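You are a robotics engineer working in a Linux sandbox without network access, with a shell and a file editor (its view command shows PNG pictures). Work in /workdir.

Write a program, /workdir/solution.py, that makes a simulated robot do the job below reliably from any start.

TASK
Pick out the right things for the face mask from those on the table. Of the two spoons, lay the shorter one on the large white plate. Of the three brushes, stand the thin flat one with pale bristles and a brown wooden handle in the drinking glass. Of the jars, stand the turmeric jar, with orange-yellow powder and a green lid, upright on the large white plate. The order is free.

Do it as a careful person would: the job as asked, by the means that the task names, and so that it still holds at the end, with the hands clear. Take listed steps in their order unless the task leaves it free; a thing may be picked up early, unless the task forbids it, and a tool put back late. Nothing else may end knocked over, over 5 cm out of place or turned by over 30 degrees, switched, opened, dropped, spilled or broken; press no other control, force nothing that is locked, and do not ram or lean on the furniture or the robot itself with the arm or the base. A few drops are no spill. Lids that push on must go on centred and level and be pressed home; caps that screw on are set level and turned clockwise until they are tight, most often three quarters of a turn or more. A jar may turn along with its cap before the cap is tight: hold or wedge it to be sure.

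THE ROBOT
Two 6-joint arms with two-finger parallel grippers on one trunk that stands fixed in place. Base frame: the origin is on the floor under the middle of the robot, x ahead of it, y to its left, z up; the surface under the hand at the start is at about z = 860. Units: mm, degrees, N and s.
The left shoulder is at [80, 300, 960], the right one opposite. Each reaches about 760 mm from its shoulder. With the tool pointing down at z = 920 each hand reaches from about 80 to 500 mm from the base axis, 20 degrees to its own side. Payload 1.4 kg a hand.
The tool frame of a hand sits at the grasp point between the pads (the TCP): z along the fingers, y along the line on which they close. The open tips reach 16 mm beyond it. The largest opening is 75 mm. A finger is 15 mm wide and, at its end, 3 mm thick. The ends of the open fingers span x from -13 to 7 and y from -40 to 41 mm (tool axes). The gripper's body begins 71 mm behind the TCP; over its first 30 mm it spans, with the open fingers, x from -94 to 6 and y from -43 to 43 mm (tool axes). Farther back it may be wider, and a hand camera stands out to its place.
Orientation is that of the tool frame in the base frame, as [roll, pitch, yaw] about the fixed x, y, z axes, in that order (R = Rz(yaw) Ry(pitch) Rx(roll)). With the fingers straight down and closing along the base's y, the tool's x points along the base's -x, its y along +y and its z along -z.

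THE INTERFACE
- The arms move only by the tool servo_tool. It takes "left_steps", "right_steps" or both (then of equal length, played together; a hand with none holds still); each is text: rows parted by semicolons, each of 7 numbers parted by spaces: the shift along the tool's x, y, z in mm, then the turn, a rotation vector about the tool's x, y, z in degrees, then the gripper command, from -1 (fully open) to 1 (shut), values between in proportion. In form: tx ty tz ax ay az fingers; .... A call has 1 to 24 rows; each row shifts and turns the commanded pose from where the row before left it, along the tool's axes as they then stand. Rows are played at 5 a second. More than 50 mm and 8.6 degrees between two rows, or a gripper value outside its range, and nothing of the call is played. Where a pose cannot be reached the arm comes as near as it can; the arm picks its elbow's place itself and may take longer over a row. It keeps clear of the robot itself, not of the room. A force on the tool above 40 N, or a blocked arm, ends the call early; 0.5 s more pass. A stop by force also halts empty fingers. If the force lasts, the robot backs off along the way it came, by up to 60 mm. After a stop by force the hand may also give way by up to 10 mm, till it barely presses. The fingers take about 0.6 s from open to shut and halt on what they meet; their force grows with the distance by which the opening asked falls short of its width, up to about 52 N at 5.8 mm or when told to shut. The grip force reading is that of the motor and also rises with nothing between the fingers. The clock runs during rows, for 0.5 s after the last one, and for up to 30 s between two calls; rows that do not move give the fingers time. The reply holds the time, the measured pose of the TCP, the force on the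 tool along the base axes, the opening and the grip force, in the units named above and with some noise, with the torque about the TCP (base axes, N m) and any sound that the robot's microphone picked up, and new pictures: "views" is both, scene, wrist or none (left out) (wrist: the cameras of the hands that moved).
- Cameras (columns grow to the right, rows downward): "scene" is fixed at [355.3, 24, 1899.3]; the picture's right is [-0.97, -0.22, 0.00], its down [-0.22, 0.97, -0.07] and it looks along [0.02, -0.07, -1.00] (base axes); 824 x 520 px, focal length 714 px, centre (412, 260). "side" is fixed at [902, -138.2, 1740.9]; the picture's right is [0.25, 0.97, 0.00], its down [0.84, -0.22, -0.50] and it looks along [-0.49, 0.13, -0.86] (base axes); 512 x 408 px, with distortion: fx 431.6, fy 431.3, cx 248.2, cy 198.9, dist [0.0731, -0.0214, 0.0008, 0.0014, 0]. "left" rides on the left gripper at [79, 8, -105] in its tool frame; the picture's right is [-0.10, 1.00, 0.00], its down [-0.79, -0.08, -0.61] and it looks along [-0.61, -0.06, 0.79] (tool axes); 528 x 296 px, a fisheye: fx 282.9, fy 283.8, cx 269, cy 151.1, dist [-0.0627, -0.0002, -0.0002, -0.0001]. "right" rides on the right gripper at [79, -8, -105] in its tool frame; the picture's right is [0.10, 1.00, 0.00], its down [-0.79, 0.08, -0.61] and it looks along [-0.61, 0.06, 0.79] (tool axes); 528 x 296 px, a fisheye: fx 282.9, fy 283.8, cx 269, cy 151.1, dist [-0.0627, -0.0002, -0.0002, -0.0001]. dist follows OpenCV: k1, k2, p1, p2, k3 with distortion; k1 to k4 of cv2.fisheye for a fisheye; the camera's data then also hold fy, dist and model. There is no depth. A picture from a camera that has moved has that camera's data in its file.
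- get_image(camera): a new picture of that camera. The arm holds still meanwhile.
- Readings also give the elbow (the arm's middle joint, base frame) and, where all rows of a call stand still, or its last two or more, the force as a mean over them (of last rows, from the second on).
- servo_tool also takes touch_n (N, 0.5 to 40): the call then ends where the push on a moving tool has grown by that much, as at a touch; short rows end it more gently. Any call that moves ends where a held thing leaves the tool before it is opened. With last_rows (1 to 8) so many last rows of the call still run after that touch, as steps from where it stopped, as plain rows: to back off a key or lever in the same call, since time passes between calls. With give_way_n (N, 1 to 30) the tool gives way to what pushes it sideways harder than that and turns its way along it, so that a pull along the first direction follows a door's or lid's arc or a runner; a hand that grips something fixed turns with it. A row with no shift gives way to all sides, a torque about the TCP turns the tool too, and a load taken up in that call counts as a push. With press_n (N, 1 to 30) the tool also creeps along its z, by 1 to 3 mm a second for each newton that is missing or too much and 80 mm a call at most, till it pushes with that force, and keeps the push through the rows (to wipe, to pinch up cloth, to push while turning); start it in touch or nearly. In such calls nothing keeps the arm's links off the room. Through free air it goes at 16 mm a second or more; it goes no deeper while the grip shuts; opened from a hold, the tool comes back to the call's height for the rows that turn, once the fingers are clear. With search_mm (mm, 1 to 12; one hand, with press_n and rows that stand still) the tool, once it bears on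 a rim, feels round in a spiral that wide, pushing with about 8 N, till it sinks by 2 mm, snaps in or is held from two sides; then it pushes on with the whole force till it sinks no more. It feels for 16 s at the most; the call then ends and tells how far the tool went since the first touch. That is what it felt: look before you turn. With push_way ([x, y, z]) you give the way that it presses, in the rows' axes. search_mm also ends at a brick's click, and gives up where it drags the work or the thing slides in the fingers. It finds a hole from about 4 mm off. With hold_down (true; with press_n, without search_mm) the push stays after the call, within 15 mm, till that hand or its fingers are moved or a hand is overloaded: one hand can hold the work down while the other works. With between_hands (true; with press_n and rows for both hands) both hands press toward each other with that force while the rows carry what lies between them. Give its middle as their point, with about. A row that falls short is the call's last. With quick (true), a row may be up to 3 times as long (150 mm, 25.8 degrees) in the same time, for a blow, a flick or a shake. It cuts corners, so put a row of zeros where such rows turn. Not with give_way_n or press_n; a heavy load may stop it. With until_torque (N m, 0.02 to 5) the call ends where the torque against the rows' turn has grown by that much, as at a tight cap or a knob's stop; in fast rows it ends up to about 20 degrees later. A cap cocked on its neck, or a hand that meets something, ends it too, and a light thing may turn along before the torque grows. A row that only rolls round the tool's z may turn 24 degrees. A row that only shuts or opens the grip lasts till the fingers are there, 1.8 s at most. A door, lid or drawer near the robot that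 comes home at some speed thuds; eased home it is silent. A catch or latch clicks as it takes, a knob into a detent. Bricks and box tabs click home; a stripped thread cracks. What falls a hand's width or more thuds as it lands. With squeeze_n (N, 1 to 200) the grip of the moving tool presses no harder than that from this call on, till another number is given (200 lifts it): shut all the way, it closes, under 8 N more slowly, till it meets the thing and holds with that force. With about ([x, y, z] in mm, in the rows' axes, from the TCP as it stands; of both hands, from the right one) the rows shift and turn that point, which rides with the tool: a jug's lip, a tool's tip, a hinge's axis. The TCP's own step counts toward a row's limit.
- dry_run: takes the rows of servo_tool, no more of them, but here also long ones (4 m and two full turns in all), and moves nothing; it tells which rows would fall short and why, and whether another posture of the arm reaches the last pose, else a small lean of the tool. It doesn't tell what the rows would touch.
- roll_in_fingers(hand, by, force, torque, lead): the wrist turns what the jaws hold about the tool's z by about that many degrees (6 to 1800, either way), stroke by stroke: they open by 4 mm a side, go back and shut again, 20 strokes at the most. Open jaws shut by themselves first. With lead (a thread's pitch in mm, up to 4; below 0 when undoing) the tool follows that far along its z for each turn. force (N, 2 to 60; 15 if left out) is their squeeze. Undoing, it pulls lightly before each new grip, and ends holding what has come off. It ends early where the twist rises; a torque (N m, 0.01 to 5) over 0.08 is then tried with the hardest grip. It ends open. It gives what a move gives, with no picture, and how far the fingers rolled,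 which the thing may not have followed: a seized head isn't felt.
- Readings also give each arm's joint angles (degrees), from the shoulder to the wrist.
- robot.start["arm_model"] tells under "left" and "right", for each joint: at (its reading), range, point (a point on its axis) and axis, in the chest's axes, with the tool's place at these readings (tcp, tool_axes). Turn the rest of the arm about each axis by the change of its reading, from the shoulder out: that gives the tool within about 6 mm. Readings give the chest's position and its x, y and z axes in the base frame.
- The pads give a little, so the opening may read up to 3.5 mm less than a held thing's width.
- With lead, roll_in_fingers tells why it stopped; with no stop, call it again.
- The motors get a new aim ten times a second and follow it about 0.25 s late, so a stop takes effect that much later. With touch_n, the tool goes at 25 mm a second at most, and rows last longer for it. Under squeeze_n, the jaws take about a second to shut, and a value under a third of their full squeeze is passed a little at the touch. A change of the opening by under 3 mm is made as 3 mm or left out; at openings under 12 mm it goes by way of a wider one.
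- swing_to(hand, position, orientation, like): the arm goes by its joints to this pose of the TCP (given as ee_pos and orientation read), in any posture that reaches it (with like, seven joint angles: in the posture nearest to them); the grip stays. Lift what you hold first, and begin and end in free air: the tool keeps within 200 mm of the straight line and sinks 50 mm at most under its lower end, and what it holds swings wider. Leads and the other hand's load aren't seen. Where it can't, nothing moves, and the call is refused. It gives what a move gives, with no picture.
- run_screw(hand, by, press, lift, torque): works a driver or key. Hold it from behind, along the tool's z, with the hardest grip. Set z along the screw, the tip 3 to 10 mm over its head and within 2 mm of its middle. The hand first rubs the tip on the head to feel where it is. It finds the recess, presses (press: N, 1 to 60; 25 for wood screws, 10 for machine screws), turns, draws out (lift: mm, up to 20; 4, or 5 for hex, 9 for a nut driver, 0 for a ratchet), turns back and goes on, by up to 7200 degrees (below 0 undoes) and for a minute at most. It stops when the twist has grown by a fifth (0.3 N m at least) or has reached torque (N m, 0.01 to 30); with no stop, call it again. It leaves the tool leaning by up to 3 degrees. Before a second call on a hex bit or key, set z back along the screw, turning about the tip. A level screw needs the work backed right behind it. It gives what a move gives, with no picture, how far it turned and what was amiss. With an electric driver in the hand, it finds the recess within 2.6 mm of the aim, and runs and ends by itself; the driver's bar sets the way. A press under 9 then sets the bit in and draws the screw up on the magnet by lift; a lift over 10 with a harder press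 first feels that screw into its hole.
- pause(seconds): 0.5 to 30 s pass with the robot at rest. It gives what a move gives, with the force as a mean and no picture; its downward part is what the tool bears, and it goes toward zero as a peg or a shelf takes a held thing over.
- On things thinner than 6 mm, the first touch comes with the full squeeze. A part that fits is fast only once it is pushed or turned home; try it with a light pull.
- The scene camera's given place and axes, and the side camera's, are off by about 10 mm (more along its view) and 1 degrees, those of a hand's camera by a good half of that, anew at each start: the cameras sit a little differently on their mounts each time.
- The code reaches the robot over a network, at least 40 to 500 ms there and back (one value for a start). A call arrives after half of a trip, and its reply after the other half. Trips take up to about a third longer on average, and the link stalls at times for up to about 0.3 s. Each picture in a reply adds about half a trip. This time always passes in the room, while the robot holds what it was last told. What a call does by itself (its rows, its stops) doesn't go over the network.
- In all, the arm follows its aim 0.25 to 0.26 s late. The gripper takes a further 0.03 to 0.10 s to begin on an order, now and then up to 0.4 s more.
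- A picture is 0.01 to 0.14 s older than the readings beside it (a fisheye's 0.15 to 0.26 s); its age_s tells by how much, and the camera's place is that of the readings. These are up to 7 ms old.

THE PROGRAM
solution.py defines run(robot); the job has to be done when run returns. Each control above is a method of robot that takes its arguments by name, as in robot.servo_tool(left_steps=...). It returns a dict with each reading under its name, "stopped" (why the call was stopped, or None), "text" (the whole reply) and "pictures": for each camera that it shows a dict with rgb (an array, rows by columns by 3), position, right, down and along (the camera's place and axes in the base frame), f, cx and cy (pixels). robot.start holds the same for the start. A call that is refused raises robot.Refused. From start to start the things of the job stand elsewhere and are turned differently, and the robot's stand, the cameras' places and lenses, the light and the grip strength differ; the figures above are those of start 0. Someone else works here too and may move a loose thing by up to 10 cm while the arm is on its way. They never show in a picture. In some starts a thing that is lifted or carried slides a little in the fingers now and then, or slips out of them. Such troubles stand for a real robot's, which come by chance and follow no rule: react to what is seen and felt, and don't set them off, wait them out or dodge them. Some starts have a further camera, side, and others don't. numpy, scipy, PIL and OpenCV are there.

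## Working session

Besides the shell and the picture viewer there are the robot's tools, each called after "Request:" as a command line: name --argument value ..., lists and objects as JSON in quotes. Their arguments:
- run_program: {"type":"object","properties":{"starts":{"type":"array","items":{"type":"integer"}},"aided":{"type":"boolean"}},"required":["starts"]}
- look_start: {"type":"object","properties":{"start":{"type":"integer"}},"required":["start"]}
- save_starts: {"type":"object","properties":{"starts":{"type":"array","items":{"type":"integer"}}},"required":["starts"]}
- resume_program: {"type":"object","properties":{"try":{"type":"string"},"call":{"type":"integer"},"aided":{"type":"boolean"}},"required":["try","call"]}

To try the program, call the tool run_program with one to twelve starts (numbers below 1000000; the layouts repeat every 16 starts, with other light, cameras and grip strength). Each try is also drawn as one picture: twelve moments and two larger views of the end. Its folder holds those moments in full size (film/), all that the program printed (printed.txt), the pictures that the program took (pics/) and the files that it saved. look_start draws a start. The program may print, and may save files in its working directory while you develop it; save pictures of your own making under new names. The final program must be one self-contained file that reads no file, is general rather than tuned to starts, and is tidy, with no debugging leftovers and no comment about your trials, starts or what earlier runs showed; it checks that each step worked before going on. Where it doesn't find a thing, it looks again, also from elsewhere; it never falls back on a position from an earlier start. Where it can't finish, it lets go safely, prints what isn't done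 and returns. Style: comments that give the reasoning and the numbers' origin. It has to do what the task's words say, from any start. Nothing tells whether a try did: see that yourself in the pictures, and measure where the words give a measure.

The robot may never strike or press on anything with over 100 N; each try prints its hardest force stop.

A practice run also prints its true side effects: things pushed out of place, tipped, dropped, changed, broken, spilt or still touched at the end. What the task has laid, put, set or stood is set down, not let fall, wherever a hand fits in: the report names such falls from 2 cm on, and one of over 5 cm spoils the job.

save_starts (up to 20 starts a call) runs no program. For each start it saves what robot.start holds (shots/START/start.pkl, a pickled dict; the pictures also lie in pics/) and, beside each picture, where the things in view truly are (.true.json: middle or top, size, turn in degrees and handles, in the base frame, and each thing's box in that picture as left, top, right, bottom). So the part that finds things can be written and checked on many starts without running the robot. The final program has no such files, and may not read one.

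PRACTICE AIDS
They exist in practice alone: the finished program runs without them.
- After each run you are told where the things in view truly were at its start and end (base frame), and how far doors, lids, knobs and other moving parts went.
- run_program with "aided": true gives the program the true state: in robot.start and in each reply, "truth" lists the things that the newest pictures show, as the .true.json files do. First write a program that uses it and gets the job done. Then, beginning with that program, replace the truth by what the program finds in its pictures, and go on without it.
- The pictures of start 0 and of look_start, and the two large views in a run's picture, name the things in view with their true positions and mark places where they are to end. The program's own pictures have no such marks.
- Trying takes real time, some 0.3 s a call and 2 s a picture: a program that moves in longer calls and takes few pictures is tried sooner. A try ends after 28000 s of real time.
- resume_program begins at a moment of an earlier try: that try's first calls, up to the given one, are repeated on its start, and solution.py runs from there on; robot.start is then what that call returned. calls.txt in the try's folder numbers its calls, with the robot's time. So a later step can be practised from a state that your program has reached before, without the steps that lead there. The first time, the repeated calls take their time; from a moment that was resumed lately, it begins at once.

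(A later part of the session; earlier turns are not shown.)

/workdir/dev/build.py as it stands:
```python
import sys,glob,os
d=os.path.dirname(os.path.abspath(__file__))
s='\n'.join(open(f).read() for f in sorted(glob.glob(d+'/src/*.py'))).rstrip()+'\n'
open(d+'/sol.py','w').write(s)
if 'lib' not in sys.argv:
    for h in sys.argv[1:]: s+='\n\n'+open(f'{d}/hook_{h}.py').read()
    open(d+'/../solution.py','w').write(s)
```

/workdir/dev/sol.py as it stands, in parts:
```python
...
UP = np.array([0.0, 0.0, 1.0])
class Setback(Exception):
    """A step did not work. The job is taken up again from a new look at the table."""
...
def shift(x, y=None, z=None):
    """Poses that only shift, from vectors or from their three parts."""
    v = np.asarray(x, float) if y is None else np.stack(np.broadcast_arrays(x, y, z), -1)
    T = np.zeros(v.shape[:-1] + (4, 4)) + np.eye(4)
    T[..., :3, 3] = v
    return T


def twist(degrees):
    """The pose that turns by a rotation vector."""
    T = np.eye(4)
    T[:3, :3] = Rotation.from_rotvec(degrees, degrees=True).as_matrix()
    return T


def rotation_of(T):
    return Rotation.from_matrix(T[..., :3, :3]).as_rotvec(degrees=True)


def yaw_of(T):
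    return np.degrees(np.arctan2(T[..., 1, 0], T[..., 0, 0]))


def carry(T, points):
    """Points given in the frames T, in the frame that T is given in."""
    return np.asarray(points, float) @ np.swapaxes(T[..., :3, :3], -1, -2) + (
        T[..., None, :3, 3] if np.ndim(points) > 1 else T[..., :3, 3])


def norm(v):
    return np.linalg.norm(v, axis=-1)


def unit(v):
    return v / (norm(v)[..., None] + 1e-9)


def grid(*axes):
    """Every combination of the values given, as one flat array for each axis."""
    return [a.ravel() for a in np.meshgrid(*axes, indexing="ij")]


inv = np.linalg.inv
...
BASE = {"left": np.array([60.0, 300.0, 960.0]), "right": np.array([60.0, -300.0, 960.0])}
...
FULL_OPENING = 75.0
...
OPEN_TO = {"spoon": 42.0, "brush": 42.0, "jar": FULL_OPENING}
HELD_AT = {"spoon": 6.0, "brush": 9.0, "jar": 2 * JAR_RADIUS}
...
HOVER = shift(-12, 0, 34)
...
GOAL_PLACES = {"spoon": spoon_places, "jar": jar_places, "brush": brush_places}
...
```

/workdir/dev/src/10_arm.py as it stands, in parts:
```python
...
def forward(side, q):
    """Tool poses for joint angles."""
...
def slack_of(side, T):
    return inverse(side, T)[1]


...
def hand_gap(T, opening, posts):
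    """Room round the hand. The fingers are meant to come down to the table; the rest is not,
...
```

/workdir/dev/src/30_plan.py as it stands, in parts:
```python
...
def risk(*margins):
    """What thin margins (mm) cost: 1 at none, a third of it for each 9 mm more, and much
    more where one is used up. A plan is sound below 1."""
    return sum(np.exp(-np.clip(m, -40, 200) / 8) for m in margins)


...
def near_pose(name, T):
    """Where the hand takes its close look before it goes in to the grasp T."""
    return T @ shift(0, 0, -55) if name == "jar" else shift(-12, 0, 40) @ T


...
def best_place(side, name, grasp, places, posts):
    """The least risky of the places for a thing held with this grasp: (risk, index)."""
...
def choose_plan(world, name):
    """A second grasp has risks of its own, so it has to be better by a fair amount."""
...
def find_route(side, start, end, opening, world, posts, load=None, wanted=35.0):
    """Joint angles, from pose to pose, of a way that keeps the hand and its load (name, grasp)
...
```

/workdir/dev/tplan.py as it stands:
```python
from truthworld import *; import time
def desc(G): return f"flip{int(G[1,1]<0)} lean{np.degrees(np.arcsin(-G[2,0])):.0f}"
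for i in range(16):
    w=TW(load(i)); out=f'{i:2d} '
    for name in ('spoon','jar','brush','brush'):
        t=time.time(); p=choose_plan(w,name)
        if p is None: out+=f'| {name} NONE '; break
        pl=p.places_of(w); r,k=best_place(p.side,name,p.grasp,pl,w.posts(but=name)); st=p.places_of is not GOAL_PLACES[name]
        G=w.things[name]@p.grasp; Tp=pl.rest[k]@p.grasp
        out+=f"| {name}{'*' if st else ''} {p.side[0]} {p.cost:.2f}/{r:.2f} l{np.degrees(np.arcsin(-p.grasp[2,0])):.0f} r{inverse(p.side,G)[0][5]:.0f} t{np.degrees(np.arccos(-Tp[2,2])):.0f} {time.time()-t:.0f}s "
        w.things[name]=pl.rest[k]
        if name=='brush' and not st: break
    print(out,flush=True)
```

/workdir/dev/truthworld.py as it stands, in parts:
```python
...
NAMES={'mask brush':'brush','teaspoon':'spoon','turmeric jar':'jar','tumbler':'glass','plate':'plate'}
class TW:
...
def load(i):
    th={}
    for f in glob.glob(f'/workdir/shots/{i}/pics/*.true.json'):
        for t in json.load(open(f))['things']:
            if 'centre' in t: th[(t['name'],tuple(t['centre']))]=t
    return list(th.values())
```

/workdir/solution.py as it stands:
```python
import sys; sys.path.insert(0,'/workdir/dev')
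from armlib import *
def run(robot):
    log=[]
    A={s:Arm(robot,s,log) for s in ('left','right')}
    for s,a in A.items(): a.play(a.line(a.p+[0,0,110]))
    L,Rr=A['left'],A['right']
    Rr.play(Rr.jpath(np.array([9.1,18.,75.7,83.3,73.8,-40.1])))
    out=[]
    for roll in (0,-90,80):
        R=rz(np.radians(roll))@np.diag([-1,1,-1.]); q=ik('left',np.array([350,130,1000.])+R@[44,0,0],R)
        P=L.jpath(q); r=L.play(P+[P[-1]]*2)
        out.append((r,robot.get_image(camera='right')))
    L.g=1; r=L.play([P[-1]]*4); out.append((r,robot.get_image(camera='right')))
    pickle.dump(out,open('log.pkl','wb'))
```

```bash
cd /workdir/dev; cat > src/40_hand.py <<'E'
# ------------------------------------------------------------------------------- the hands
class Dropped(Setback):
    """What the hand held has left the fingers."""


class Hand:
    """One arm. `aim` is the commanded pose, `pose` the one that the motors read."""

    def __init__(self, robot, side):
        self.robot, self.side = robot, side
        self.read(robot.start)
        self.aim = self.pose.copy()
        self.asked = self.opening
        self.load = None        # (name, grasp) of what it holds
        self.mount = np.eye(4)  # how its camera sits otherwise than given

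    def read(self, reply):
        self.pose = shift(reply[self.side + "_ee_pos"])
        self.pose[:3, :3] = Rotation.from_euler(
            "xyz", reply[self.side + "_orientation"], degrees=True).as_matrix()
        self.opening = reply[self.side + "_opening"]

    def play(self, poses):
        """Command the poses one after the other, a row each."""
        for first in range(0, len(poses), 24):
            rows, grip = [], 1 - 2 * self.asked / FULL_OPENING
            for T in poses[first:first + 24]:
                step = inv(self.aim) @ T
                rows.append(" ".join(f"{v:.3f}" for v in (
                    *step[:3, 3], *rotation_of(step), np.clip(grip, -1, 1))))
                self.aim = T
            reply = self.robot.servo_tool(**{self.side + "_steps": "; ".join(rows)})
            self.read(reply)
            if reply["stopped"]:
                self.aim = self.pose.copy()
                raise Setback(reply["stopped"])
        if self.load and self.asked == 0 and not self.holds(self.load[0]):
            raise Dropped(f"the {self.load[0]} has slipped out")

    def holds(self, name):
        """The pads give, so the opening may read 3.5 mm less than the thing's width."""
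        low, high = {"spoon": (1.0, 13.0), "brush": (2.0, 14.0), "jar": (55.0, 67.0)}[name]
        return low < self.opening < high

    def within_reach(self, T):
        for _ in range(20):
            if slack_of(self.side, T) > -3:
                break
            T = shift(2 * unit((BASE[self.side] - T[:3, 3]) * [1, 1, 0])) @ T
        return T

    def along(self, poses, step):
        """Play a finely divided way at up to `step` mm and 7 degrees a row, easing in and out
        so that the soft joints do not swing."""
        moves = inv(poses[:-1]) @ poses[1:]
        length = np.concatenate([[0], np.cumsum(np.maximum(
            norm(moves[:, :3, 3]) / step, norm(rotation_of(moves)) / 7))])
        speed = np.arange(1, 4 + int(length[-1]))
        speed = np.minimum(np.minimum(speed, speed[::-1]), 2.5)
        chosen = np.searchsorted(length, np.cumsum(speed) / speed.sum() * length[-1] - 1e-6)
        self.play(poses[chosen])

    def line(self, T, step=20.0):
        """Command a straight move."""
        T, share = self.within_reach(T), np.linspace(0, 1, 200)[:, None]
        poses = shift(self.aim[:3, 3] + share * (T - self.aim)[:3, 3])
        poses[:, :3, :3] = self.aim[:3, :3] @ Rotation.from_rotvec(
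            share * rotation_of(inv(self.aim) @ T), degrees=True).as_matrix()
        self.along(poses, step)

    def move(self, T, tolerance=2.5, step=20.0):
        """Bring the reading to T. The soft joints come to rest some mm off their aim, so the
        aim is led by what is still missing."""
        T = self.within_reach(T)
        for attempt in range(4):
            missing = (T - self.pose)[:3, 3]
            if norm(missing) < tolerance and (attempt or norm(rotation_of(inv(T) @ self.pose)) < 3):
                break
            # After a long move friction lags the other way, so the old lead counts by half.
            lead = (self.aim - self.pose)[:3, 3] * (0.5 if norm(missing) > 15 else 1)
            self.line(shift(np.clip(lead, -18, 18)) @ T, step)

    def travel(self, T, world, wanted=35.0):
        """Go to T by a way that is clear of the things on the table."""
        posts = world.posts(but=self.load[0] if self.load else None)
        lead = shift(0, 0, np.clip((self.aim - self.pose)[2, 3], 0, 12))
        knots = find_route(self.side, self.within_reach(self.pose), self.within_reach(T),
                           max(self.opening, self.asked), world, posts, self.load, wanted)
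        share = np.linspace(0, 1, 200)[:, None]
        poses = lead @ forward(self.side, np.concatenate(
            [a + share * (b - a) for a, b in zip(knots, knots[1:])]))
        # The way starts at the reading: fade the aim's lead over into it.
        fade = np.clip(1 - np.arange(len(poses)) / 100, 0, 1)[:, None]
        poses[:, :3, 3] += fade * (self.aim - poses[0])[:3, 3]
        poses[:, :3, :3] = poses[:, :3, :3] @ Rotation.from_rotvec(
            fade * rotation_of(inv(poses[0]) @ self.aim), degrees=True).as_matrix()
        self.along(poses, 24.0 if self.load else 36.0)

    def grip(self, opening, rows=4):
        self.asked = opening
        self.play([self.aim] * rows)

    def touch_down(self, T, beyond, press=6.0):
        """Go down to T, and on by at most `beyond`, until the reading stalls. The force
        reading is mostly friction, but the arm yields about 2 mm a newton, so a stall of
        `press` mm is both plain to see and gentle. Tells whether it met something."""
        self.move(shift(0, 0, 9) @ T, tolerance=4, step=10)
        heights = [self.pose[2, 3]]
        count = int(round(press / 3))
        while heights[-1] > T[2, 3] - beyond and len(heights) < (beyond + 9) / 3 + 9:
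            drift = np.clip((T - self.pose)[:3, 3] * [0.5, 0.5, 0], -1.5, 1.5)
            self.play([self.within_reach(shift(drift - 3 * UP) @ self.aim)] * 2)
            heights.append(self.pose[2, 3])
            # The first steps only take up friction.
            if len(heights) > count + 2 and heights[-1 - count] - heights[-1] < 0.25 * press:
                return True
        return False

E
cat > src/50_job.py <<'E'
# ---------------------------------------------------------------------------------- the job
def parking_pose(side):
    """Up and out to its own side, where the arm hides nothing of the table's middle."""
    return forward(side, np.array([48.0 * np.sign(BASE[side][1]), -8, 100, 62, 0, 0]))


def far_pose(side, name, grasp, posts):
    """Where the hand has its first look: above everything, the whole thing in view."""
    back, nearer, lean, up = grid([45.0, 70.0], [0.0, 30, 60], [0.0, 12, 24], [105.0, 125.0])
    camera_side = unit(grasp[:3, 0] * [1, 1, 0])
    inward = unit((BASE[side] - grasp[:3, 3]) * [1, 1, 0])
    if name == "jar":
        back, up = back + 35, up - 35
    poses = np.array([shift(grasp[:3, 3] + b * camera_side + n * inward + u * UP)
                      @ twist(a * np.cross(UP, inward)) @ shift(-grasp[:3, 3]) @ grasp
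                      for b, n, a, u in zip(back, nearer, lean, up)])
    cost = (risk(slack_of(side, poses), hand_gap(poses, FULL_OPENING, posts) - 20)
            + nearer / 600 + lean / 150 + up / 2000 + back / 2000)
    return poses[cost.argmin()]


class Job:
    def __init__(self, robot):
        self.robot = robot
        self.hands = {side: Hand(robot, side) for side in BASE}
        self.world = None

    def park(self, hand):
        hand.travel(parking_pose(hand.side), self.world)

    def pick(self, plan):
        hand, name = self.hands[plan.side], plan.name
        hand.asked = FULL_OPENING
        T = self.world.things[name]
        hand.travel(far_pose(hand.side, name, T @ plan.grasp, self.world.posts()), self.world)
        T = self.locate(hand, name, T, "far")
        hand.asked = OPEN_TO[name]
        hand.travel(near_pose(name, T @ plan.grasp), self.world, wanted=20)
        hand.move(near_pose(name, T @ plan.grasp))
        T = self.locate(hand, name, T, "near")
        if name == "jar":
            hand.move(T @ plan.grasp, step=10)
        else:
            print("touch", hand.touch_down(T @ plan.grasp, 20), (hand.pose - T @ plan.grasp)[:3, 3].round(1))
        T = self.locate(hand, name, T, "at")
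        hand.grip(0, 6)
        print("grip", name, hand.opening)
        if not hand.holds(name):
            raise Setback(f"the fingers have missed the {name}")
        hand.load = (name, plan.grasp)
        self.locate(hand, name, T, "held")
        hand.move(HOVER @ hand.pose, tolerance=5, step=10)
        self.locate(hand, name, T, "lifted")

    def place(self, plan):
        hand, name = self.hands[plan.side], plan.name
        places = plan.places_of(self.world)
        cost, i = best_place(hand.side, name, plan.grasp, places, self.world.posts(but=name))
        rest, above = places.rest[i] @ plan.grasp, places.above[i] @ plan.grasp
        hand.travel(above, self.world)
        print("arrived", (hand.pose - above)[:3, 3].round(1), "slack", slack_of(hand.side, above), slack_of(hand.side, rest))
        hand.move(above)
        self.locate(hand, name, places.above[i], "above")
        print("touch", hand.touch_down(rest, 14), (hand.pose - rest)[:3, 3].round(1))
        self.locate(hand, name, places.rest[i], "down")
        hand.line(shift(0, 0, 4) @ hand.aim)
        hand.load = None
        hand.grip(min(HELD_AT[name] + 22, FULL_OPENING), 5)
        self.locate(hand, name, places.rest[i], "open")
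        hand.line(shift(0, 0, 15) @ hand.aim @ shift(0, 0, -70), step=12)
        self.locate(hand, name, places.rest[i], "left")

    def do(self):
        self.survey()
        for hand in self.hands.values():
            hand.line(shift(0, 0, 110) @ hand.aim)
            self.park(hand)
        for name in ("spoon", "jar", "brush"):
            for attempt in range(4):
                self.survey()
                plan = choose_plan(self.world, name)
                hand = self.hands[plan.side]
                try:
                    self.pick(plan)
                    self.place(plan)
                    done = plan.places_of is GOAL_PLACES[name]
                except Setback as trouble:
                    print("SETBACK", trouble)
                    self.locate(hand, name, np.eye(4), "setback")
                    done, hand.load = False, None
                    hand.grip(40)
                    hand.line(shift(0, 0, 60) @ hand.aim @ shift(0, 0, -40))
                self.park(hand)
                if done:
                    break
        self.survey()


def run(robot):
    Job(robot).do()
E
cat > hook_log.py <<'E'
# ---- development hook: log every call
import pickle as _pickle, traceback as _tb
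class _Rec:
    def __init__(s,robot): s._r=robot; s.start=robot.start; s.Refused=robot.Refused; s.log=[]; s.truth={}; s._t(robot.start)
    def _t(s,r):
        for t in r.get('truth',[]):
            if 'centre' in t: s.truth[t['name'] if t['name'] not in('lid','makeup brush') else (t['name'],t['centre'][0]>680)]=t
    def __getattr__(s,n):
        def f(**k):
            r=getattr(s._r,n)(**k); s._t(r); s.log.append((n,k,{a:b for a,b in r.items() if a!='text' or r['stopped']}))
            if 'heard' in r['text'] or 'sound' in r['text']: print('   [call',len(s.log),[l for l in r['text'].split('\n') if 'heard' in l or 'sound' in l],']')
            return r
        return f
_run0=run
def run(robot):
    rec=_Rec(robot); global REC; REC=rec; np.set_printoptions(suppress=True,precision=1)
    try: _run0(rec)
    finally: _pickle.dump((robot.start,rec.log),open('log.pkl','wb'))
E
cat > hook_truth.py <<'E'
# ---- development hook: truth in place of vision
import sys; sys.path.insert(0,'/workdir/dev')
from truthworld import TW, NAMES
def _survey(self):
    REC.log.append(('tag',{'tag':'survey'},{}))
    self.robot.get_image(camera='scene')
    if 'side' in self.robot.start['pictures']: self.robot.get_image(camera='side')
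    self.world=TW(list(REC.truth.values()))
def _locate(self,hand,name,T,tag):
    REC.log.append(('tag',{'tag':tag,'name':name,'side':hand.side,'pose':hand.pose.copy(),'opening':hand.opening,'T':T},{}))
    self.robot.get_image(camera=hand.side)
    if tag in('far','above','lifted','setback'): self.robot.get_image(camera='scene')
    t=[t for k,t in REC.truth.items() if NAMES.get(k)==name][0]
    print(f'  {len(REC.log)} {tag} {name} true',t['centre'],t['yaw'],t['tilt'],t['foot_top_z'],'expected',carry(T,[0,0,46 if name=='jar' else 5]),round(float(yaw_of(T))),'open',hand.opening)
    self.world=TW(list(REC.truth.values()))
    return self.world.things[name]
Job.survey=_survey; Job.locate=_locate
E
python3 build.py log truth
```

```text
(no output)
```

Request:
run_program --starts '[0,1]' --aided true

```text
start 0: the program ran to its end; ended at 179 s after 127 calls; force stops 0; side effects: none; picture: runs/006_start0/film.png
truly, at the start (base frame, mm): mask brush middle [340.0, -202.0, 864.0], turned -86.0 degrees; tumbler middle [549.0, -157.0, 906.0], turned 27.0 degrees; turmeric jar middle [421.0, -173.0, 906.0], turned 81.0 degrees; plate middle [611.0, 80.0, 871.0], turned -56.0 degrees; teaspoon middle [353.0, 154.0, 867.0], turned 149.0 degrees; lid middle [421.0, -173.0, 949.0], turned 81.0 degrees; makeup brush middle [520.0, -350.0, 876.0], turned 0.0 degrees; small glass bowl middle [640.0, 300.0, 884.0], turned -90.0 degrees; green clay jar middle [700.0, -200.0, 906.0], turned -90.0 degrees; lid middle [700.0, -200.0, 949.0], turned -90.0 degrees; tea strainer middle [630.0, 500.0, 884.0], turned 75.0 degrees; kitchen scale tare button middle [590.0, -609.0, 879.0], slid to -0.0 (shut 0.0, open 2.0); makeup brush middle [740.0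, -380.0, 876.0], turned 0.0 degrees; kitchen scale middle [680.0, -560.0, 869.0], turned -94.0 degrees; large glass bowl middle [800.0, 335.0, 895.0], turned -90.0 degrees; sponge middle [630.0, 670.0, 876.0]
truly, at the end (base frame, mm): mask brush middle [566.0, -146.0, 937.0], turned 30.0 degrees; tumbler middle [549.0, -157.0, 906.0], turned 27.0 degrees; turmeric jar middle [589.0, 103.0, 912.0], turned 91.0 degrees; plate middle [611.0, 80.0, 871.0], turned -56.0 degrees; teaspoon middle [637.0, 59.0, 873.0], turned 48.0 degrees; makeup brush middle [520.0, -350.0, 876.0], turned 0.0 degrees; tea strainer middle [630.0, 500.0, 884.0], turned 75.0 degrees
truly, parts that move: kitchen scale tare button slides from 0 (shut) to 2 (open) mm: -0 at the start, -0 to -0 on the way, -0 at the end
rue [633.0, 63.0, 875.0] 47.0 33 [860.0, 890.0] expected [627.7  65.3 874.3] 48 open 5.2
  54 open spoon true [637.0, 59.0, 873.0] 48.0 18 [862.0, 885.0] expected [627.7  65.3 874.3] 48 open 28.3
  57 left spoon true [637.0, 59.0, 873.0] 48.0 18 [862.0, 885.0] expected [627.7  65.3 874.3] 48 open 28.3
  66 far jar true [421.0, -173.0, 906.0] 81.0 0 [860.0, 953.0] expected [ 421. -173.  906.] 81 open 74.7
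  70 near jar true [421.0, -173.0, 906.0] 81.0 0 [860.0, 953.0] expected [ 421. -173.  906.] 81 open 74.7
  74 at jar true [421.0, -173.0, 906.0] 81.0 0 [860.0, 953.0] expected [ 421. -173.  906.] 81 open 74.7
grip jar 59.9
  77 held jar true [420.0, -175.0, 907.0] 81.0 0 [860.0, 953.0] expected [ 421. -173.  906.] 81 open 59.9
  84 lifted jar true [409.0, -173.0, 940.0] 81.0 3 [891.0, 988.0] expected [ 421. -173.  906.] 81 open 59.9
arrived [-10.4   2.9  -3. ] slack 71.99561839128654 74.67437110105504
  90 above jar true [575.0, 104.0, 949.0] 91.0 3 [901.0, 998.0] expected [575. 104. 946.] 90 open 59.9
touch True [ 4.7 -1.  -1.7]
  99 down jar true [590.0, 103.0, 913.0] 91.0 1 [866.0, 960.0] expected [587. 104. 912.] 90 open 59.9
  103 open jar true [589.0, 103.0, 912.0] 91.0 0 [866.0, 959.0] expected [587. 104. 912.] 90 open 75.1
  106 left jar true [589.0, 103.0, 912.0] 91.0 0 [866.0, 959.0] expected [587. 104. 912.] 90 open 75.1
  114 far brush true [340.0, -202.0, 864.0] -86.0 0 [859.0, 869.0] expected [ 340. -202.  865.] -86 open 75.1
  117 near brush true [360.0, -299.0, 864.0] -84.0 0 [859.0, 869.0] expected [ 340. -202.  865.] -86 open 41.9
touch True [ 0.7 -0.4  1.2]
  126 at brush true [360.0, -299.0, 864.0] -84.0 0 [859.0, 869.0] expected [ 360. -299.  865.] -84 open 41.9
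grip brush 8.5
  129 held brush true [365.0, -298.0, 864.0] -83.0 2 [859.0, 869.0] expected [ 360. -299.  865.] -84 open 8.5
  134 lifted brush true [357.0, -300.0, 900.0] -85.0 1 [894.0, 905.0] expected [ 360. -299.  865.] -84 open 5.8
arrived [ 0.7 -2.5 -3.4] slack 155.16471265431596 155.05328694351218
  140 above brush true [564.0, -149.0, 1043.0] 22.0 76 [964.0, 1123.0] expected [ 560.3 -150.5 1053.5] 30 open 5.8
touch True [1.7 0.5 7.7]
  148 down brush true [561.0, -151.0, 952.0] 25.0 79 [872.0, 1032.0] expected [ 554.1 -154.   951.5] 30 open 5.8
  152 open brush true [566.0, -146.0, 937.0] 30.0 52 [871.0, 1004.0] expected [ 554.1 -154.   951.5] 30 open 30.8
  155 left brush true [566.0, -146.0, 937.0] 30.0 52 [871.0, 1004.0] expected [ 554.1 -154.   951.5] 30 open 30.8

start 1: the program ran to its end; ended at 265 s after 168 calls; force stops 0; side effects: none; picture: runs/006_start1/film.png
truly, at the start (base frame, mm): mask brush middle [491.0, -67.0, 864.0], turned 178.0 degrees; tumbler middle [581.0, 17.0, 906.0], turned 58.0 degrees; turmeric jar middle [450.0, 63.0, 906.0], turned -117.0 degrees; plate middle [743.0, 246.0, 871.0], turned -103.0 degrees; teaspoon middle [441.0, 211.0, 867.0], turned -40.0 degrees; lid middle [450.0, 63.0, 949.0], turned -117.0 degrees; makeup brush middle [620.0, -200.0, 876.0], turned 0.0 degrees; small glass bowl middle [740.0, 450.0, 884.0], turned -90.0 degrees; kitchen scale middle [780.0, -410.0, 869.0], turned -94.0 degrees
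truly, at the end (base frame, mm): mask brush middle [598.0, 28.0, 937.0], turned 32.0 degrees; tumbler middle [581.0, 17.0, 906.0], turned 58.0 degrees; turmeric jar middle [706.0, 259.0, 912.0], turned -61.0 degrees; plate middle [742.0, 246.0, 871.0], turned -103.0 degrees; teaspoon middle [757.0, 225.0, 873.0], turned 50.0 degrees
truly, parts that move: kitchen scale tare button slides from 0 (shut) to 2 (open) mm: -0 at the start, -0 to -0 on the way, -0 at the end
61.0 0 [866.0, 959.0] expected [702. 262. 912.] -60 open 61.6
  104 open jar true [706.0, 259.0, 912.0] -61.0 0 [866.0, 959.0] expected [702. 262. 912.] -60 open 74.6
  107 left jar true [706.0, 259.0, 912.0] -61.0 0 [866.0, 959.0] expected [702. 262. 912.] -60 open 74.6
  115 far brush true [491.0, -67.0, 864.0] 178.0 0 [859.0, 869.0] expected [491. -67. 865.] 178 open 75.0
  119 near brush true [491.0, -67.0, 864.0] 178.0 0 [859.0, 869.0] expected [491. -67. 865.] 178 open 42.0
touch True [1.  0.7 4.6]
  127 at brush true [491.0, -67.0, 864.0] 178.0 0 [859.0, 869.0] expected [491. -67. 865.] 178 open 41.9
grip brush 5.8
  130 held brush true [491.0, -67.0, 864.0] 178.0 0 [860.0, 869.0] expected [491. -67. 865.] 178 open 5.8
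  135 lifted brush true [478.0, -70.0, 893.0] 177.0 1 [888.0, 899.0] expected [491. -67. 865.] 178 open 5.8
arrived [1.4 1.2 4.4] slack 89.01329305779225 95.38960338583342
  143 above brush true [442.0, -126.0, 894.0] -91.0 4 [885.0, 903.0] expected [ 443. -120.  899.] -90 open 5.8
touch True [1.3 1.4 4.1]
  151 down brush true [454.0, -124.0, 864.0] -91.0 1 [859.0, 869.0] expected [ 455. -120.  865.] -90 open 5.8
  155 open brush true [454.0, -124.0, 864.0] -91.0 0 [859.0, 869.0] expected [ 455. -120.  865.] -90 open 30.7
  158 left brush true [454.0, -124.0, 864.0] -91.0 0 [859.0, 869.0] expected [ 455. -120.  865.] -90 open 30.8
  166 far brush true [454.0, -124.0, 864.0] -91.0 0 [859.0, 869.0] expected [ 454. -124.  865.] -91 open 74.8
  170 near brush true [454.0, -124.0, 864.0] -91.0 0 [859.0, 869.0] expected [ 454. -124.  865.] -91 open 41.8
touch True [1.  0.4 2.2]
  178 at brush true [454.0, -124.0, 864.0] -91.0 0 [859.0, 869.0] expected [ 454. -124.  865.] -91 open 41.8
grip brush 9.1
  181 held brush true [457.0, -124.0, 864.0] -91.0 0 [860.0, 869.0] expected [ 454. -124.  865.] -91 open 9.1
  186 lifted brush true [445.0, -125.0, 896.0] -91.0 1 [892.0, 901.0] expected [ 454. -124.  865.] -91 open 9.1
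arrived [ 2.2 -0.3 -2.9] slack 77.36893222965472 125.48902422602225
  191 above brush true [595.0, 21.0, 1041.0] 27.0 75 [962.0, 1119.0] expected [ 592.3   23.5 1053.5] 30 open 9.0
touch True [2.1 1.1 9.6]
  199 down brush true [590.0, 19.0, 951.0] 28.0 75 [872.0, 1030.0] expected [586.1  20.  951.5] 30 open 8.8
  203 open brush true [598.0, 28.0, 937.0] 32.0 54 [869.0, 1005.0] expected [586.1  20.  951.5] 30 open 30.8
  206 left brush true [598.0, 28.0, 937.0] 32.0 54 [869.0, 1005.0] expected [586.1  20.  951.5] 30 open 30.8
```

```bash
cd /workdir
head -32 runs/006_start0/printed.txt | cut -c1-130; head -26 runs/006_start1/printed.txt | cut -c1-130
```

```text
  14 far spoon true [353.0, 154.0, 867.0] 149.0 0 [860.0, 874.0] expected [353. 154. 865.] 149 open 75.1
  18 near spoon true [353.0, 154.0, 867.0] 149.0 0 [860.0, 874.0] expected [353. 154. 865.] 149 open 41.9
touch True [ 0.7 -0.   0.7]
  27 at spoon true [353.0, 154.0, 867.0] 149.0 0 [860.0, 874.0] expected [353. 154. 865.] 149 open 41.9
grip spoon 5.2
  30 held spoon true [352.0, 152.0, 867.0] 147.0 3 [859.0, 875.0] expected [353. 154. 865.] 149 open 5.2
  35 lifted spoon true [341.0, 153.0, 901.0] 148.0 3 [893.0, 910.0] expected [353. 154. 865.] 149 open 5.2
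arrived [-4.1 -0.6  9. ] slack 36.559936687156096 36.58810413502823
  40 above spoon true [615.0, 65.0, 909.0] 48.0 33 [892.0, 926.0] expected [615.7  65.3 908.3] 48 open 5.2
touch True [ 5.4 -2.2 -1.1]
  50 down spoon true [633.0, 63.0, 875.0] 47.0 33 [860.0, 890.0] expected [627.7  65.3 874.3] 48 open 5.2
  54 open spoon true [637.0, 59.0, 873.0] 48.0 18 [862.0, 885.0] expected [627.7  65.3 874.3] 48 open 28.3
  57 left spoon true [637.0, 59.0, 873.0] 48.0 18 [862.0, 885.0] expected [627.7  65.3 874.3] 48 open 28.3
  66 far jar true [421.0, -173.0, 906.0] 81.0 0 [860.0, 953.0] expected [ 421. -173.  906.] 81 open 74.7
  70 near jar true [421.0, -173.0, 906.0] 81.0 0 [860.0, 953.0] expected [ 421. -173.  906.] 81 open 74.7
  74 at jar true [421.0, -173.0, 906.0] 81.0 0 [860.0, 953.0] expected [ 421. -173.  906.] 81 open 74.7
grip jar 59.9
  77 held jar true [420.0, -175.0, 907.0] 81.0 0 [860.0, 953.0] expected [ 421. -173.  906.] 81 open 59.9
  84 lifted jar true [409.0, -173.0, 940.0] 81.0 3 [891.0, 988.0] expected [ 421. -173.  906.] 81 open 59.9
arrived [-10.4   2.9  -3. ] slack 71.99561839128654 74.67437110105504
  90 above jar true [575.0, 104.0, 949.0] 91.0 3 [901.0, 998.0] expected [575. 104. 946.] 90 open 59.9
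touch True [ 4.7 -1.  -1.7]
  99 down jar true [590.0, 103.0, 913.0] 91.0 1 [866.0, 960.0] expected [587. 104. 912.] 90 open 59.9
  103 open jar true [589.0, 103.0, 912.0] 91.0 0 [866.0, 959.0] expected [587. 104. 912.] 90 open 75.1
  106 left jar true [589.0, 103.0, 912.0] 91.0 0 [866.0, 959.0] expected [587. 104. 912.] 90 open 75.1
  114 far brush true [340.0, -202.0, 864.0] -86.0 0 [859.0, 869.0] expected [ 340. -202.  865.] -86 open 75.1
  117 near brush true [360.0, -299.0, 864.0] -84.0 0 [859.0, 869.0] expected [ 340. -202.  865.] -86 open 41.9
touch True [ 0.7 -0.4  1.2]
  126 at brush true [360.0, -299.0, 864.0] -84.0 0 [859.0, 869.0] expected [ 360. -299.  865.] -84 open 41.9
grip brush 8.5
  129 held brush true [365.0, -298.0, 864.0] -83.0 2 [859.0, 869.0] expected [ 360. -299.  865.] -84 open 8.5
  134 lifted brush true [357.0, -300.0, 900.0] -85.0 1 [894.0, 905.0] expected [ 360. -299.  865.] -84 open 5.8
  14 far spoon true [441.0, 211.0, 867.0] -40.0 0 [860.0, 874.0] expected [441. 211. 865.] -40 open 75.0
  18 near spoon true [513.0, 176.0, 867.0] -38.0 13 [857.0, 878.0] expected [441. 211. 865.] -40 open 42.0
touch True [-2.   0.7  4.3]
  25 at spoon true [513.0, 176.0, 867.0] -38.0 13 [857.0, 878.0] expected [513. 176. 865.] -38 open 42.0
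grip spoon 4.7
  28 held spoon true [515.0, 171.0, 867.0] -37.0 18 [856.0, 879.0] expected [513. 176. 865.] -38 open 4.7
  34 lifted spoon true [504.0, 173.0, 901.0] -37.0 18 [888.0, 914.0] expected [513. 176. 865.] -38 open 4.7
arrived [-2.8 -3.8 -6.7] slack 29.223591763807804 24.263547272583878
  42 above spoon true [738.0, 229.0, 902.0] 49.0 24 [888.0, 916.0] expected [738.1 231.1 910.1] 48 open 4.7
touch True [ 3.  -0.1  3.3]
  51 down spoon true [754.0, 229.0, 874.0] 49.0 25 [862.0, 887.0] expected [750.1 231.1 876.1] 48 open 4.7
  55 open spoon true [758.0, 225.0, 873.0] 50.0 18 [862.0, 885.0] expected [750.1 231.1 876.1] 48 open 27.6
  58 left spoon true [757.0, 225.0, 873.0] 50.0 18 [862.0, 885.0] expected [750.1 231.1 876.1] 48 open 27.7
  66 far jar true [450.0, 63.0, 906.0] -117.0 0 [860.0, 953.0] expected [450.  63. 906.] -117 open 74.5
  70 near jar true [450.0, 63.0, 906.0] -117.0 0 [860.0, 953.0] expected [450.  63. 906.] -117 open 74.5
  73 at jar true [450.0, 63.0, 906.0] -117.0 0 [860.0, 953.0] expected [450.  63. 906.] -117 open 74.5
grip jar 61.6
  76 held jar true [451.0, 63.0, 907.0] -117.0 0 [860.0, 953.0] expected [450.  63. 906.] -117 open 61.6
  82 lifted jar true [439.0, 63.0, 942.0] -117.0 3 [893.0, 990.0] expected [450.  63. 906.] -117 open 61.6
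arrived [-12.7  -3.7  -1.8] slack 35.84743082624408 35.700532290218234
  90 above jar true [690.0, 260.0, 941.0] -61.0 3 [892.0, 989.0] expected [690. 262. 946.] -60 open 61.6
touch True [ 4.5 -0.3  0.7]
  100 down jar true [707.0, 259.0, 913.0] -61.0 0 [866.0, 959.0] expected [702. 262. 912.] -60 open 61.6
  104 open jar true [706.0, 259.0, 912.0] -61.0 0 [866.0, 959.0] expected [702. 262. 912.] -60 open 74.6
  107 left jar true [706.0, 259.0, 912.0] -61.0 0 [866.0, 959.0] expected [702. 262. 912.] -60 open 74.6
  115 far brush true [491.0, -67.0, 864.0] 178.0 0 [859.0, 869.0] expected [491. -67. 865.] 178 open 75.0
```

View /workdir/runs/006_start1/film.png

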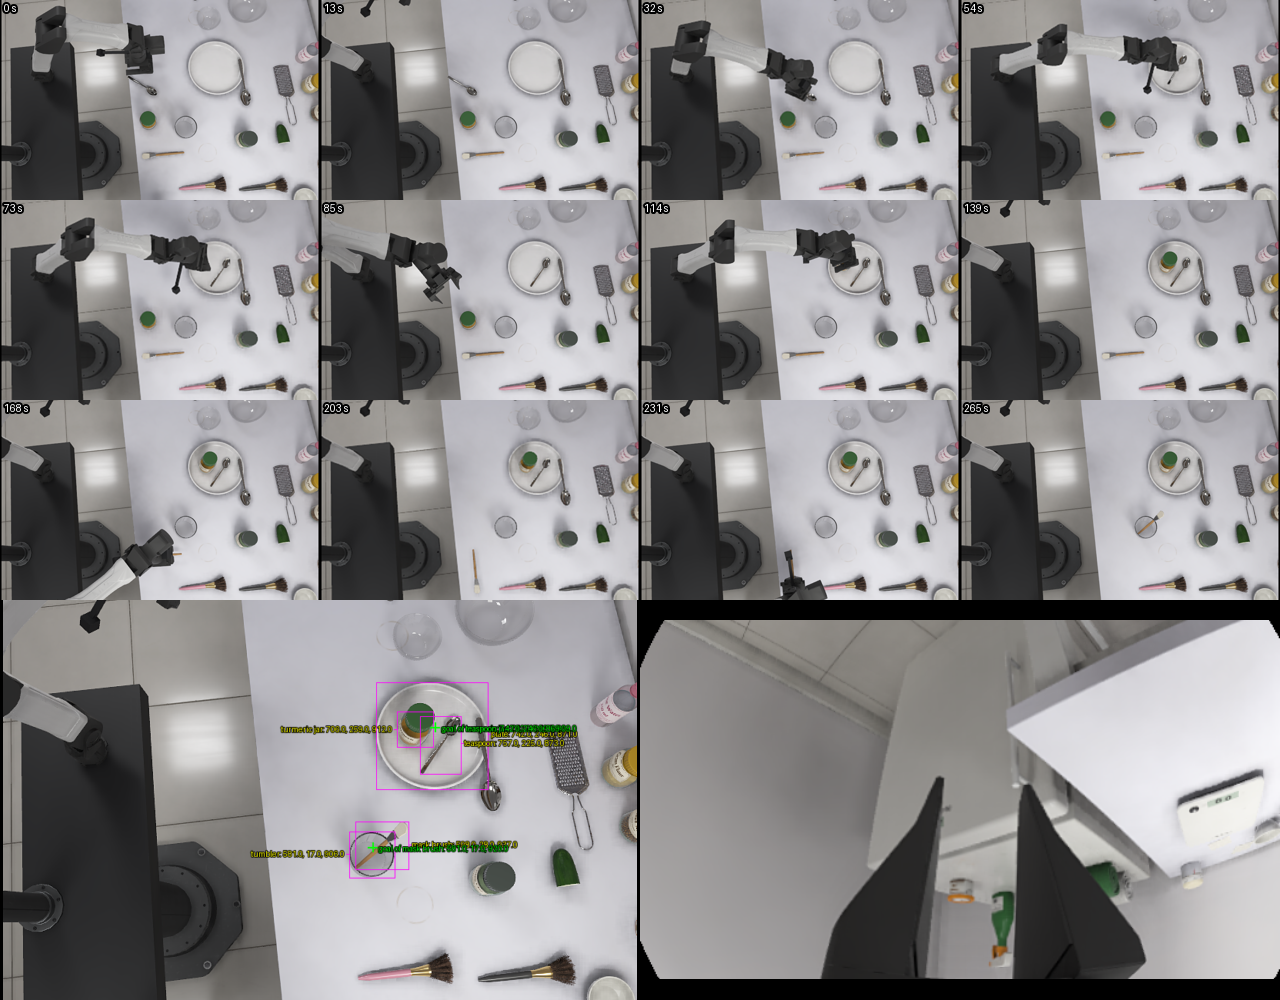

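```bash
cd /workdir/dev; cat >> hook_log.py <<'E'
_dbg=open('dbg.txt','w')
import builtins as _b
def print(*a,**k): _b.print(*a,**k,file=_dbg,flush=True)
E
python3 build.py log truth
```

```text
(no output)
```

Request:
run_program --starts '[2,3,4,5,6,7,8,9]' --aided true

```text
start 2: the program ran to its end; ended at 223 s after 175 calls; force stops 0; side effects: none; picture: runs/007_start2/film.png
truly, at the start (base frame, mm): mask brush middle [495.0, -198.0, 864.0], turned 150.0 degrees; tumbler middle [658.0, -217.0, 906.0], turned 84.0 degrees; turmeric jar middle [419.0, -41.0, 906.0], turned 173.0 degrees; plate middle [669.0, 58.0, 871.0], turned 134.0 degrees; teaspoon middle [435.0, 230.0, 867.0], turned -82.0 degrees; makeup brush middle [620.0, -300.0, 876.0], turned 0.0 degrees; lid middle [419.0, -41.0, 949.0], turned 173.0 degrees; small glass bowl middle [740.0, 350.0, 884.0], turned -90.0 degrees; kitchen scale tare button middle [690.0, -559.0, 879.0], slid to -0.0 (shut 0.0, open 2.0); green clay jar middle [800.0, -150.0, 906.0], turned -90.0 degrees; lid middle [800.0, -150.0, 949.0], turned -90.0 degrees; kitchen scale middle [780.0, -510.0, 869.0], turned -94.0 degrees; tea strainer middle [730.0, 550.0, 884.0], turned 75.0 degrees
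truly, at the end (base frame, mm): mask brush middle [679.0, -215.0, 938.0], turned -4.0 degrees; tumbler middle [658.0, -217.0, 906.0], turned 85.0 degrees; turmeric jar middle [636.0, 73.0, 912.0], turned -156.0 degrees; plate middle [668.0, 58.0, 871.0], turned 134.0 degrees; teaspoon middle [697.0, 39.0, 873.0], turned 50.0 degrees
truly, parts that move: kitchen scale tare button slides from 0 (shut) to 2 (open) mm: -0 at the start, -0 to -0 on the way, -0 at the end

start 3: the program crashed; ended at 236 s after 165 calls; force stops 0; side effects: none; picture: runs/007_start3/film.png
truly, at the start (base frame, mm): mask brush middle [517.0, -275.0, 864.0], turned -172.0 degrees; tumbler middle [619.0, -178.0, 906.0], turned -117.0 degrees; turmeric jar middle [463.0, -180.0, 906.0], turned -169.0 degrees; plate middle [688.0, 103.0, 871.0], turned 5.0 degrees; teaspoon middle [473.0, 76.0, 867.0], turned 111.0 degrees; small glass bowl middle [740.0, 300.0, 884.0], turned -90.0 degrees; kitchen scale tare button middle [690.0, -609.0, 879.0], slid to -0.0 (shut 0.0, open 2.0); makeup brush middle [620.0, -350.0, 876.0], turned 0.0 degrees; lid middle [463.0, -180.0, 949.0], turned -169.0 degrees; tea strainer middle [730.0, 500.0, 884.0], turned 75.0 degrees
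truly, at the end (base frame, mm): mask brush middle [734.0, -199.0, 864.0], turned 44.0 degrees; tumbler middle [619.0, -178.0, 906.0], turned -116.0 degrees; turmeric jar middle [642.0, 102.0, 912.0], turned -140.0 degrees; plate middle [687.0, 103.0, 871.0], turned 5.0 degrees; teaspoon middle [725.0, 111.0, 874.0], turned 106.0 degrees
truly, parts that move: kitchen scale tare button slides from 0 (shut) to 2 (open) mm: -0 at the start, -0 to -0 on the way, -0 at the end
Traceback (most recent call last):
  File "solution.py", line 718, in run
    try: _run0(rec)
         ~~~~~^^^^^
  File "solution.py", line 699, in run
    Job(robot).do()
    ~~~~~~~~~~~~~^^
  File "solution.py", line 681, in do
    hand = self.hands[plan.side]
                      ^^^^^^^^^
AttributeError: 'NoneType' object has no attribute 'side'

start 4: the program ran to its end; ended at 220 s after 135 calls; force stops 0; side effects: none; picture: runs/007_start4/film.png
truly, at the start (base frame, mm): mask brush middle [458.0, -227.0, 864.0], turned 129.0 degrees; tumbler middle [621.0, -109.0, 906.0], turned 6.0 degrees; turmeric jar middle [445.0, -41.0, 906.0], turned -167.0 degrees; plate middle [654.0, 83.0, 871.0], turned 81.0 degrees; teaspoon middle [418.0, 194.0, 867.0], turned -86.0 degrees; makeup brush middle [620.0, -350.0, 876.0], turned 0.0 degrees; lid middle [445.0, -41.0, 949.0], turned -167.0 degrees; small glass bowl middle [740.0, 300.0, 884.0], turned -90.0 degrees; tea strainer middle [730.0, 500.0, 884.0], turned 75.0 degrees; green clay jar middle [800.0, -200.0, 906.0], turned -90.0 degrees; lid middle [800.0, -200.0, 949.0], turned -90.0 degrees; kitchen scale tare button middle [690.0, -609.0, 879.0], slid to -0.0 (shut 0.0, open 2.0)
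truly, at the end (base frame, mm): mask brush middle [641.0, -106.0, 938.0], turned 17.0 degrees; tumbler middle [621.0, -109.0, 906.0], turned 6.0 degrees; turmeric jar middle [622.0, 87.0, 912.0], turned -140.0 degrees; plate middle [653.0, 83.0, 871.0], turned 81.0 degrees; teaspoon middle [684.0, 70.0, 873.0], turned 72.0 degrees
truly, parts that move: kitchen scale tare button slides from 0 (shut) to 2 (open) mm: -0 at the start, -0 to -0 on the way, -0 at the end

start 5: the program ran to its end; ended at 143 s after 120 calls; force stops 0; side effects: tumbler was pushed out of place; picture: runs/007_start5/film.png
truly, at the start (base frame, mm): mask brush middle [409.0, -109.0, 864.0], turned 6.0 degrees; tumbler middle [509.0, -3.0, 906.0], turned -59.0 degrees; turmeric jar middle [374.0, -32.0, 906.0], turned 3.0 degrees; plate middle [584.0, 181.0, 871.0], turned 87.0 degrees; teaspoon middle [428.0, 289.0, 867.0], turned 99.0 degrees; makeup brush middle [520.0, -200.0, 876.0], turned 0.0 degrees; kitchen scale tare button middle [590.0, -459.0, 879.0], slid to -0.0 (shut 0.0, open 2.0); lid middle [374.0, -32.0, 949.0], turned 3.0 degrees; kitchen scale middle [680.0, -410.0, 869.0], turned -94.0 degrees; small glass bowl middle [640.0, 450.0, 884.0], turned -90.0 degrees; makeup brush middle [740.0, -230.0, 876.0], turned 0.0 degrees; green clay jar middle [700.0, -50.0, 906.0], turned -90.0 degrees; lid middle [700.0, -50.0, 949.0], turned -90.0 degrees
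truly, at the end (base frame, mm): mask brush middle [491.0, -37.0, 938.0], turned 3.0 degrees; tumbler middle [470.0, -31.0, 906.0], turned -93.0 degrees; turmeric jar middle [621.0, 163.0, 912.0], turned 32.0 degrees; plate middle [584.0, 181.0, 871.0], turned 87.0 degrees; teaspoon middle [560.0, 198.0, 873.0], turned 62.0 degrees; kitchen scale tare button middle [590.0, -459.0, 879.0], slid to -0.0 (shut 0.0, open 2.0); small glass bowl middle [640.0, 450.0, 884.0], turned -90.0 degrees; makeup brush middle [520.0, -200.0, 876.0], turned 0.0 degrees
truly, parts that move: kitchen scale tare button slides from 0 (shut) to 2 (open) mm: -0 at the start, -0 to -0 on the way, -0 at the end

start 6: the program ran to its end; ended at 182 s after 144 calls; force stops 0; side effects: none; picture: runs/007_start6/film.png
truly, at the start (base frame, mm): mask brush middle [383.0, -338.0, 864.0], turned -15.0 degrees; tumbler middle [427.0, -116.0, 906.0], turned -166.0 degrees; turmeric jar middle [386.0, -248.0, 906.0], turned -7.0 degrees; plate middle [612.0, -13.0, 871.0], turned 6.0 degrees; teaspoon middle [449.0, 163.0, 867.0], turned -13.0 degrees; makeup brush middle [520.0, -400.0, 876.0], turned 0.0 degrees; lid middle [386.0, -248.0, 949.0], turned -7.0 degrees; green clay jar middle [700.0, -250.0, 906.0], turned -90.0 degrees; lid middle [700.0, -250.0, 949.0], turned -90.0 degrees; small glass bowl middle [640.0, 250.0, 884.0], turned -90.0 degrees; tea strainer middle [630.0, 450.0, 884.0], turned 75.0 degrees; makeup brush middle [740.0, -430.0, 876.0], turned 0.0 degrees; spoon middle [740.0, -30.0, 869.0], turned -90.0 degrees; cucumber half middle [850.0, -244.0, 879.0], turned -90.0 degrees; kitchen scale middle [680.0, -610.0, 869.0], turned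 -94.0 degrees; sponge middle [630.0, 620.0, 876.0]
truly, at the end (base frame, mm): mask brush middle [474.0, -125.0, 864.0], turned 62.0 degrees; tumbler middle [407.0, -103.0, 906.0], turned -179.0 degrees; turmeric jar middle [579.0, -24.0, 912.0], turned -77.0 degrees; plate middle [612.0, -13.0, 871.0], turned 6.0 degrees; teaspoon middle [642.0, -24.0, 873.0], turned 73.0 degrees; makeup brush middle [520.0, -400.0, 876.0], turned 0.0 degrees; tea strainer middle [630.0, 450.0, 884.0], turned 75.0 degrees; sponge middle [630.0, 620.0, 876.0]; kitchen scale middle [680.0, -610.0, 869.0], turned -94.0 degrees
truly, parts that move: kitchen scale tare button slides from 0 (shut) to 2 (open) mm: -0 at the start, -0 to -0 on the way, -0 at the end

start 7: the program crashed; ended at 106 s after 84 calls; force stops 1, the hardest at 40 N; side effects: jar turmeric/cap on the floor; jar turmeric broken; spilled 78 ml or g; jar turmeric/cap was pushed out of place; jar turmeric was dropped, not set down; something was spilt; picture: runs/007_start7/film.png
truly, at the start (base frame, mm): mask brush middle [612.0, -102.0, 864.0], turned -32.0 degrees; tumbler middle [590.0, 10.0, 906.0], turned -90.0 degrees; turmeric jar middle [444.0, 89.0, 906.0], turned 92.0 degrees; plate middle [667.0, 189.0, 871.0], turned -175.0 degrees; teaspoon middle [416.0, 329.0, 867.0], turned -63.0 degrees; makeup brush middle [570.0, -200.0, 876.0], turned 0.0 degrees; lid middle [444.0, 89.0, 949.0], turned 92.0 degrees; kitchen scale tare button middle [640.0, -459.0, 879.0], slid to -0.0 (shut 0.0, open 2.0); kitchen scale middle [730.0, -410.0, 869.0], turned -94.0 degrees; small glass bowl middle [690.0, 450.0, 884.0], turned -90.0 degrees; makeup brush middle [790.0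, -230.0, 876.0], turned 0.0 degrees; green clay jar middle [750.0, -50.0, 906.0], turned -90.0 degrees; lid middle [750.0, -50.0, 949.0], turned -90.0 degrees
truly, at the end (base frame, mm): mask brush middle [612.0, -102.0, 864.0], turned -32.0 degrees; tumbler middle [590.0, 10.0, 906.0], turned -90.0 degrees; turmeric jar middle [8147.0, -18844.0, -59954.0], turned -157.0 degrees; plate middle [667.0, 189.0, 871.0], turned -175.0 degrees; teaspoon middle [712.0, 176.0, 873.0], turned -107.0 degrees; kitchen scale tare button middle [640.0, -459.0, 879.0], slid to -0.0 (shut 0.0, open 2.0); small glass bowl middle [690.0, 450.0, 884.0], turned -90.0 degrees
truly, parts that move: kitchen scale tare button slides from 0 (shut) to 2 (open) mm: -0 at the start, -0 to -0 on the way, -0 at the end
Traceback (most recent call last):
  File "solution.py", line 718, in run
    try: _run0(rec)
         ~~~~~^^^^^
  File "solution.py", line 699, in run
    Job(robot).do()
    ~~~~~~~~~~~~~^^
  File "solution.py", line 681, in do
    hand = self.hands[plan.side]
                      ^^^^^^^^^
AttributeError: 'NoneType' object has no attribute 'side'

start 8: the program ran to its end; ended at 209 s after 130 calls; force stops 0; side effects: none; picture: runs/007_start8/film.png
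truly, at the start (base frame, mm): mask brush middle [511.0, -111.0, 864.0], turned 79.0 degrees; tumbler middle [684.0, -123.0, 906.0], turned 75.0 degrees; turmeric jar middle [482.0, 54.0, 906.0], turned 152.0 degrees; plate middle [676.0, 151.0, 871.0], turned -9.0 degrees; teaspoon middle [455.0, 251.0, 867.0], turned 93.0 degrees; makeup brush middle [620.0, -250.0, 876.0], turned 0.0 degrees; lid middle [482.0, 54.0, 949.0], turned 152.0 degrees; small glass bowl middle [740.0, 400.0, 884.0], turned -90.0 degrees; kitchen scale tare button middle [690.0, -509.0, 879.0], slid to -0.0 (shut 0.0, open 2.0); kitchen scale middle [780.0, -460.0, 869.0], turned -94.0 degrees; green clay jar middle [800.0, -100.0, 906.0], turned -90.0 degrees
truly, at the end (base frame, mm): mask brush middle [703.0, -121.0, 938.0], turned 4.0 degrees; tumbler middle [683.0, -124.0, 906.0], turned 74.0 degrees; turmeric jar middle [637.0, 156.0, 912.0], turned 169.0 degrees; plate middle [676.0, 151.0, 871.0], turned -9.0 degrees; teaspoon middle [706.0, 144.0, 873.0], turned -98.0 degrees
truly, parts that move: kitchen scale tare button slides from 0 (shut) to 2 (open) mm: -0 at the start, -0 to -0 on the way, -0 at the end

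start 9: the program crashed; ended at 226 s after 192 calls; force stops 0; side effects: none; picture: runs/007_start9/film.png
truly, at the start (base frame, mm): mask brush middle [449.0, -232.0, 864.0], turned -83.0 degrees; tumbler middle [669.0, -104.0, 906.0], turned -34.0 degrees; turmeric jar middle [514.0, -84.0, 906.0], turned 157.0 degrees; plate middle [720.0, 99.0, 871.0], turned -13.0 degrees; teaspoon middle [462.0, 135.0, 867.0], turned -61.0 degrees; makeup brush middle [620.0, -300.0, 876.0], turned 0.0 degrees; lid middle [514.0, -84.0, 949.0], turned 157.0 degrees; small glass bowl middle [740.0, 350.0, 884.0], turned -90.0 degrees; kitchen scale tare button middle [690.0, -559.0, 879.0], slid to -0.0 (shut 0.0, open 2.0); green clay jar middle [800.0, -150.0, 906.0], turned -90.0 degrees; lid middle [800.0, -150.0, 949.0], turned -90.0 degrees; kitchen scale middle [780.0, -510.0, 869.0], turned -94.0 degrees; tea strainer middle [730.0, 550.0, 884.0], turned 75.0 degrees
truly, at the end (base frame, mm): mask brush middle [685.0, -90.0, 938.0], turned 26.0 degrees; tumbler middle [669.0, -104.0, 906.0], turned -33.0 degrees; turmeric jar middle [668.0, 106.0, 912.0], turned 179.0 degrees; plate middle [720.0, 99.0, 871.0], turned -13.0 degrees; teaspoon middle [731.0, 107.0, 874.0], turned -92.0 degrees
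truly, parts that move: kitchen scale tare button slides from 0 (shut) to 2 (open) mm: -0 at the start, -0 to -0 on the way, -0 at the end
Traceback (most recent call last):
  File "solution.py", line 718, in run
    try: _run0(rec)
         ~~~~~^^^^^
  File "solution.py", line 699, in run
    Job(robot).do()
    ~~~~~~~~~~~~~^^
  File "solution.py", line 681, in do
    hand = self.hands[plan.side]
                      ^^^^^^^^^
AttributeError: 'NoneType' object has no attribute 'side'
```

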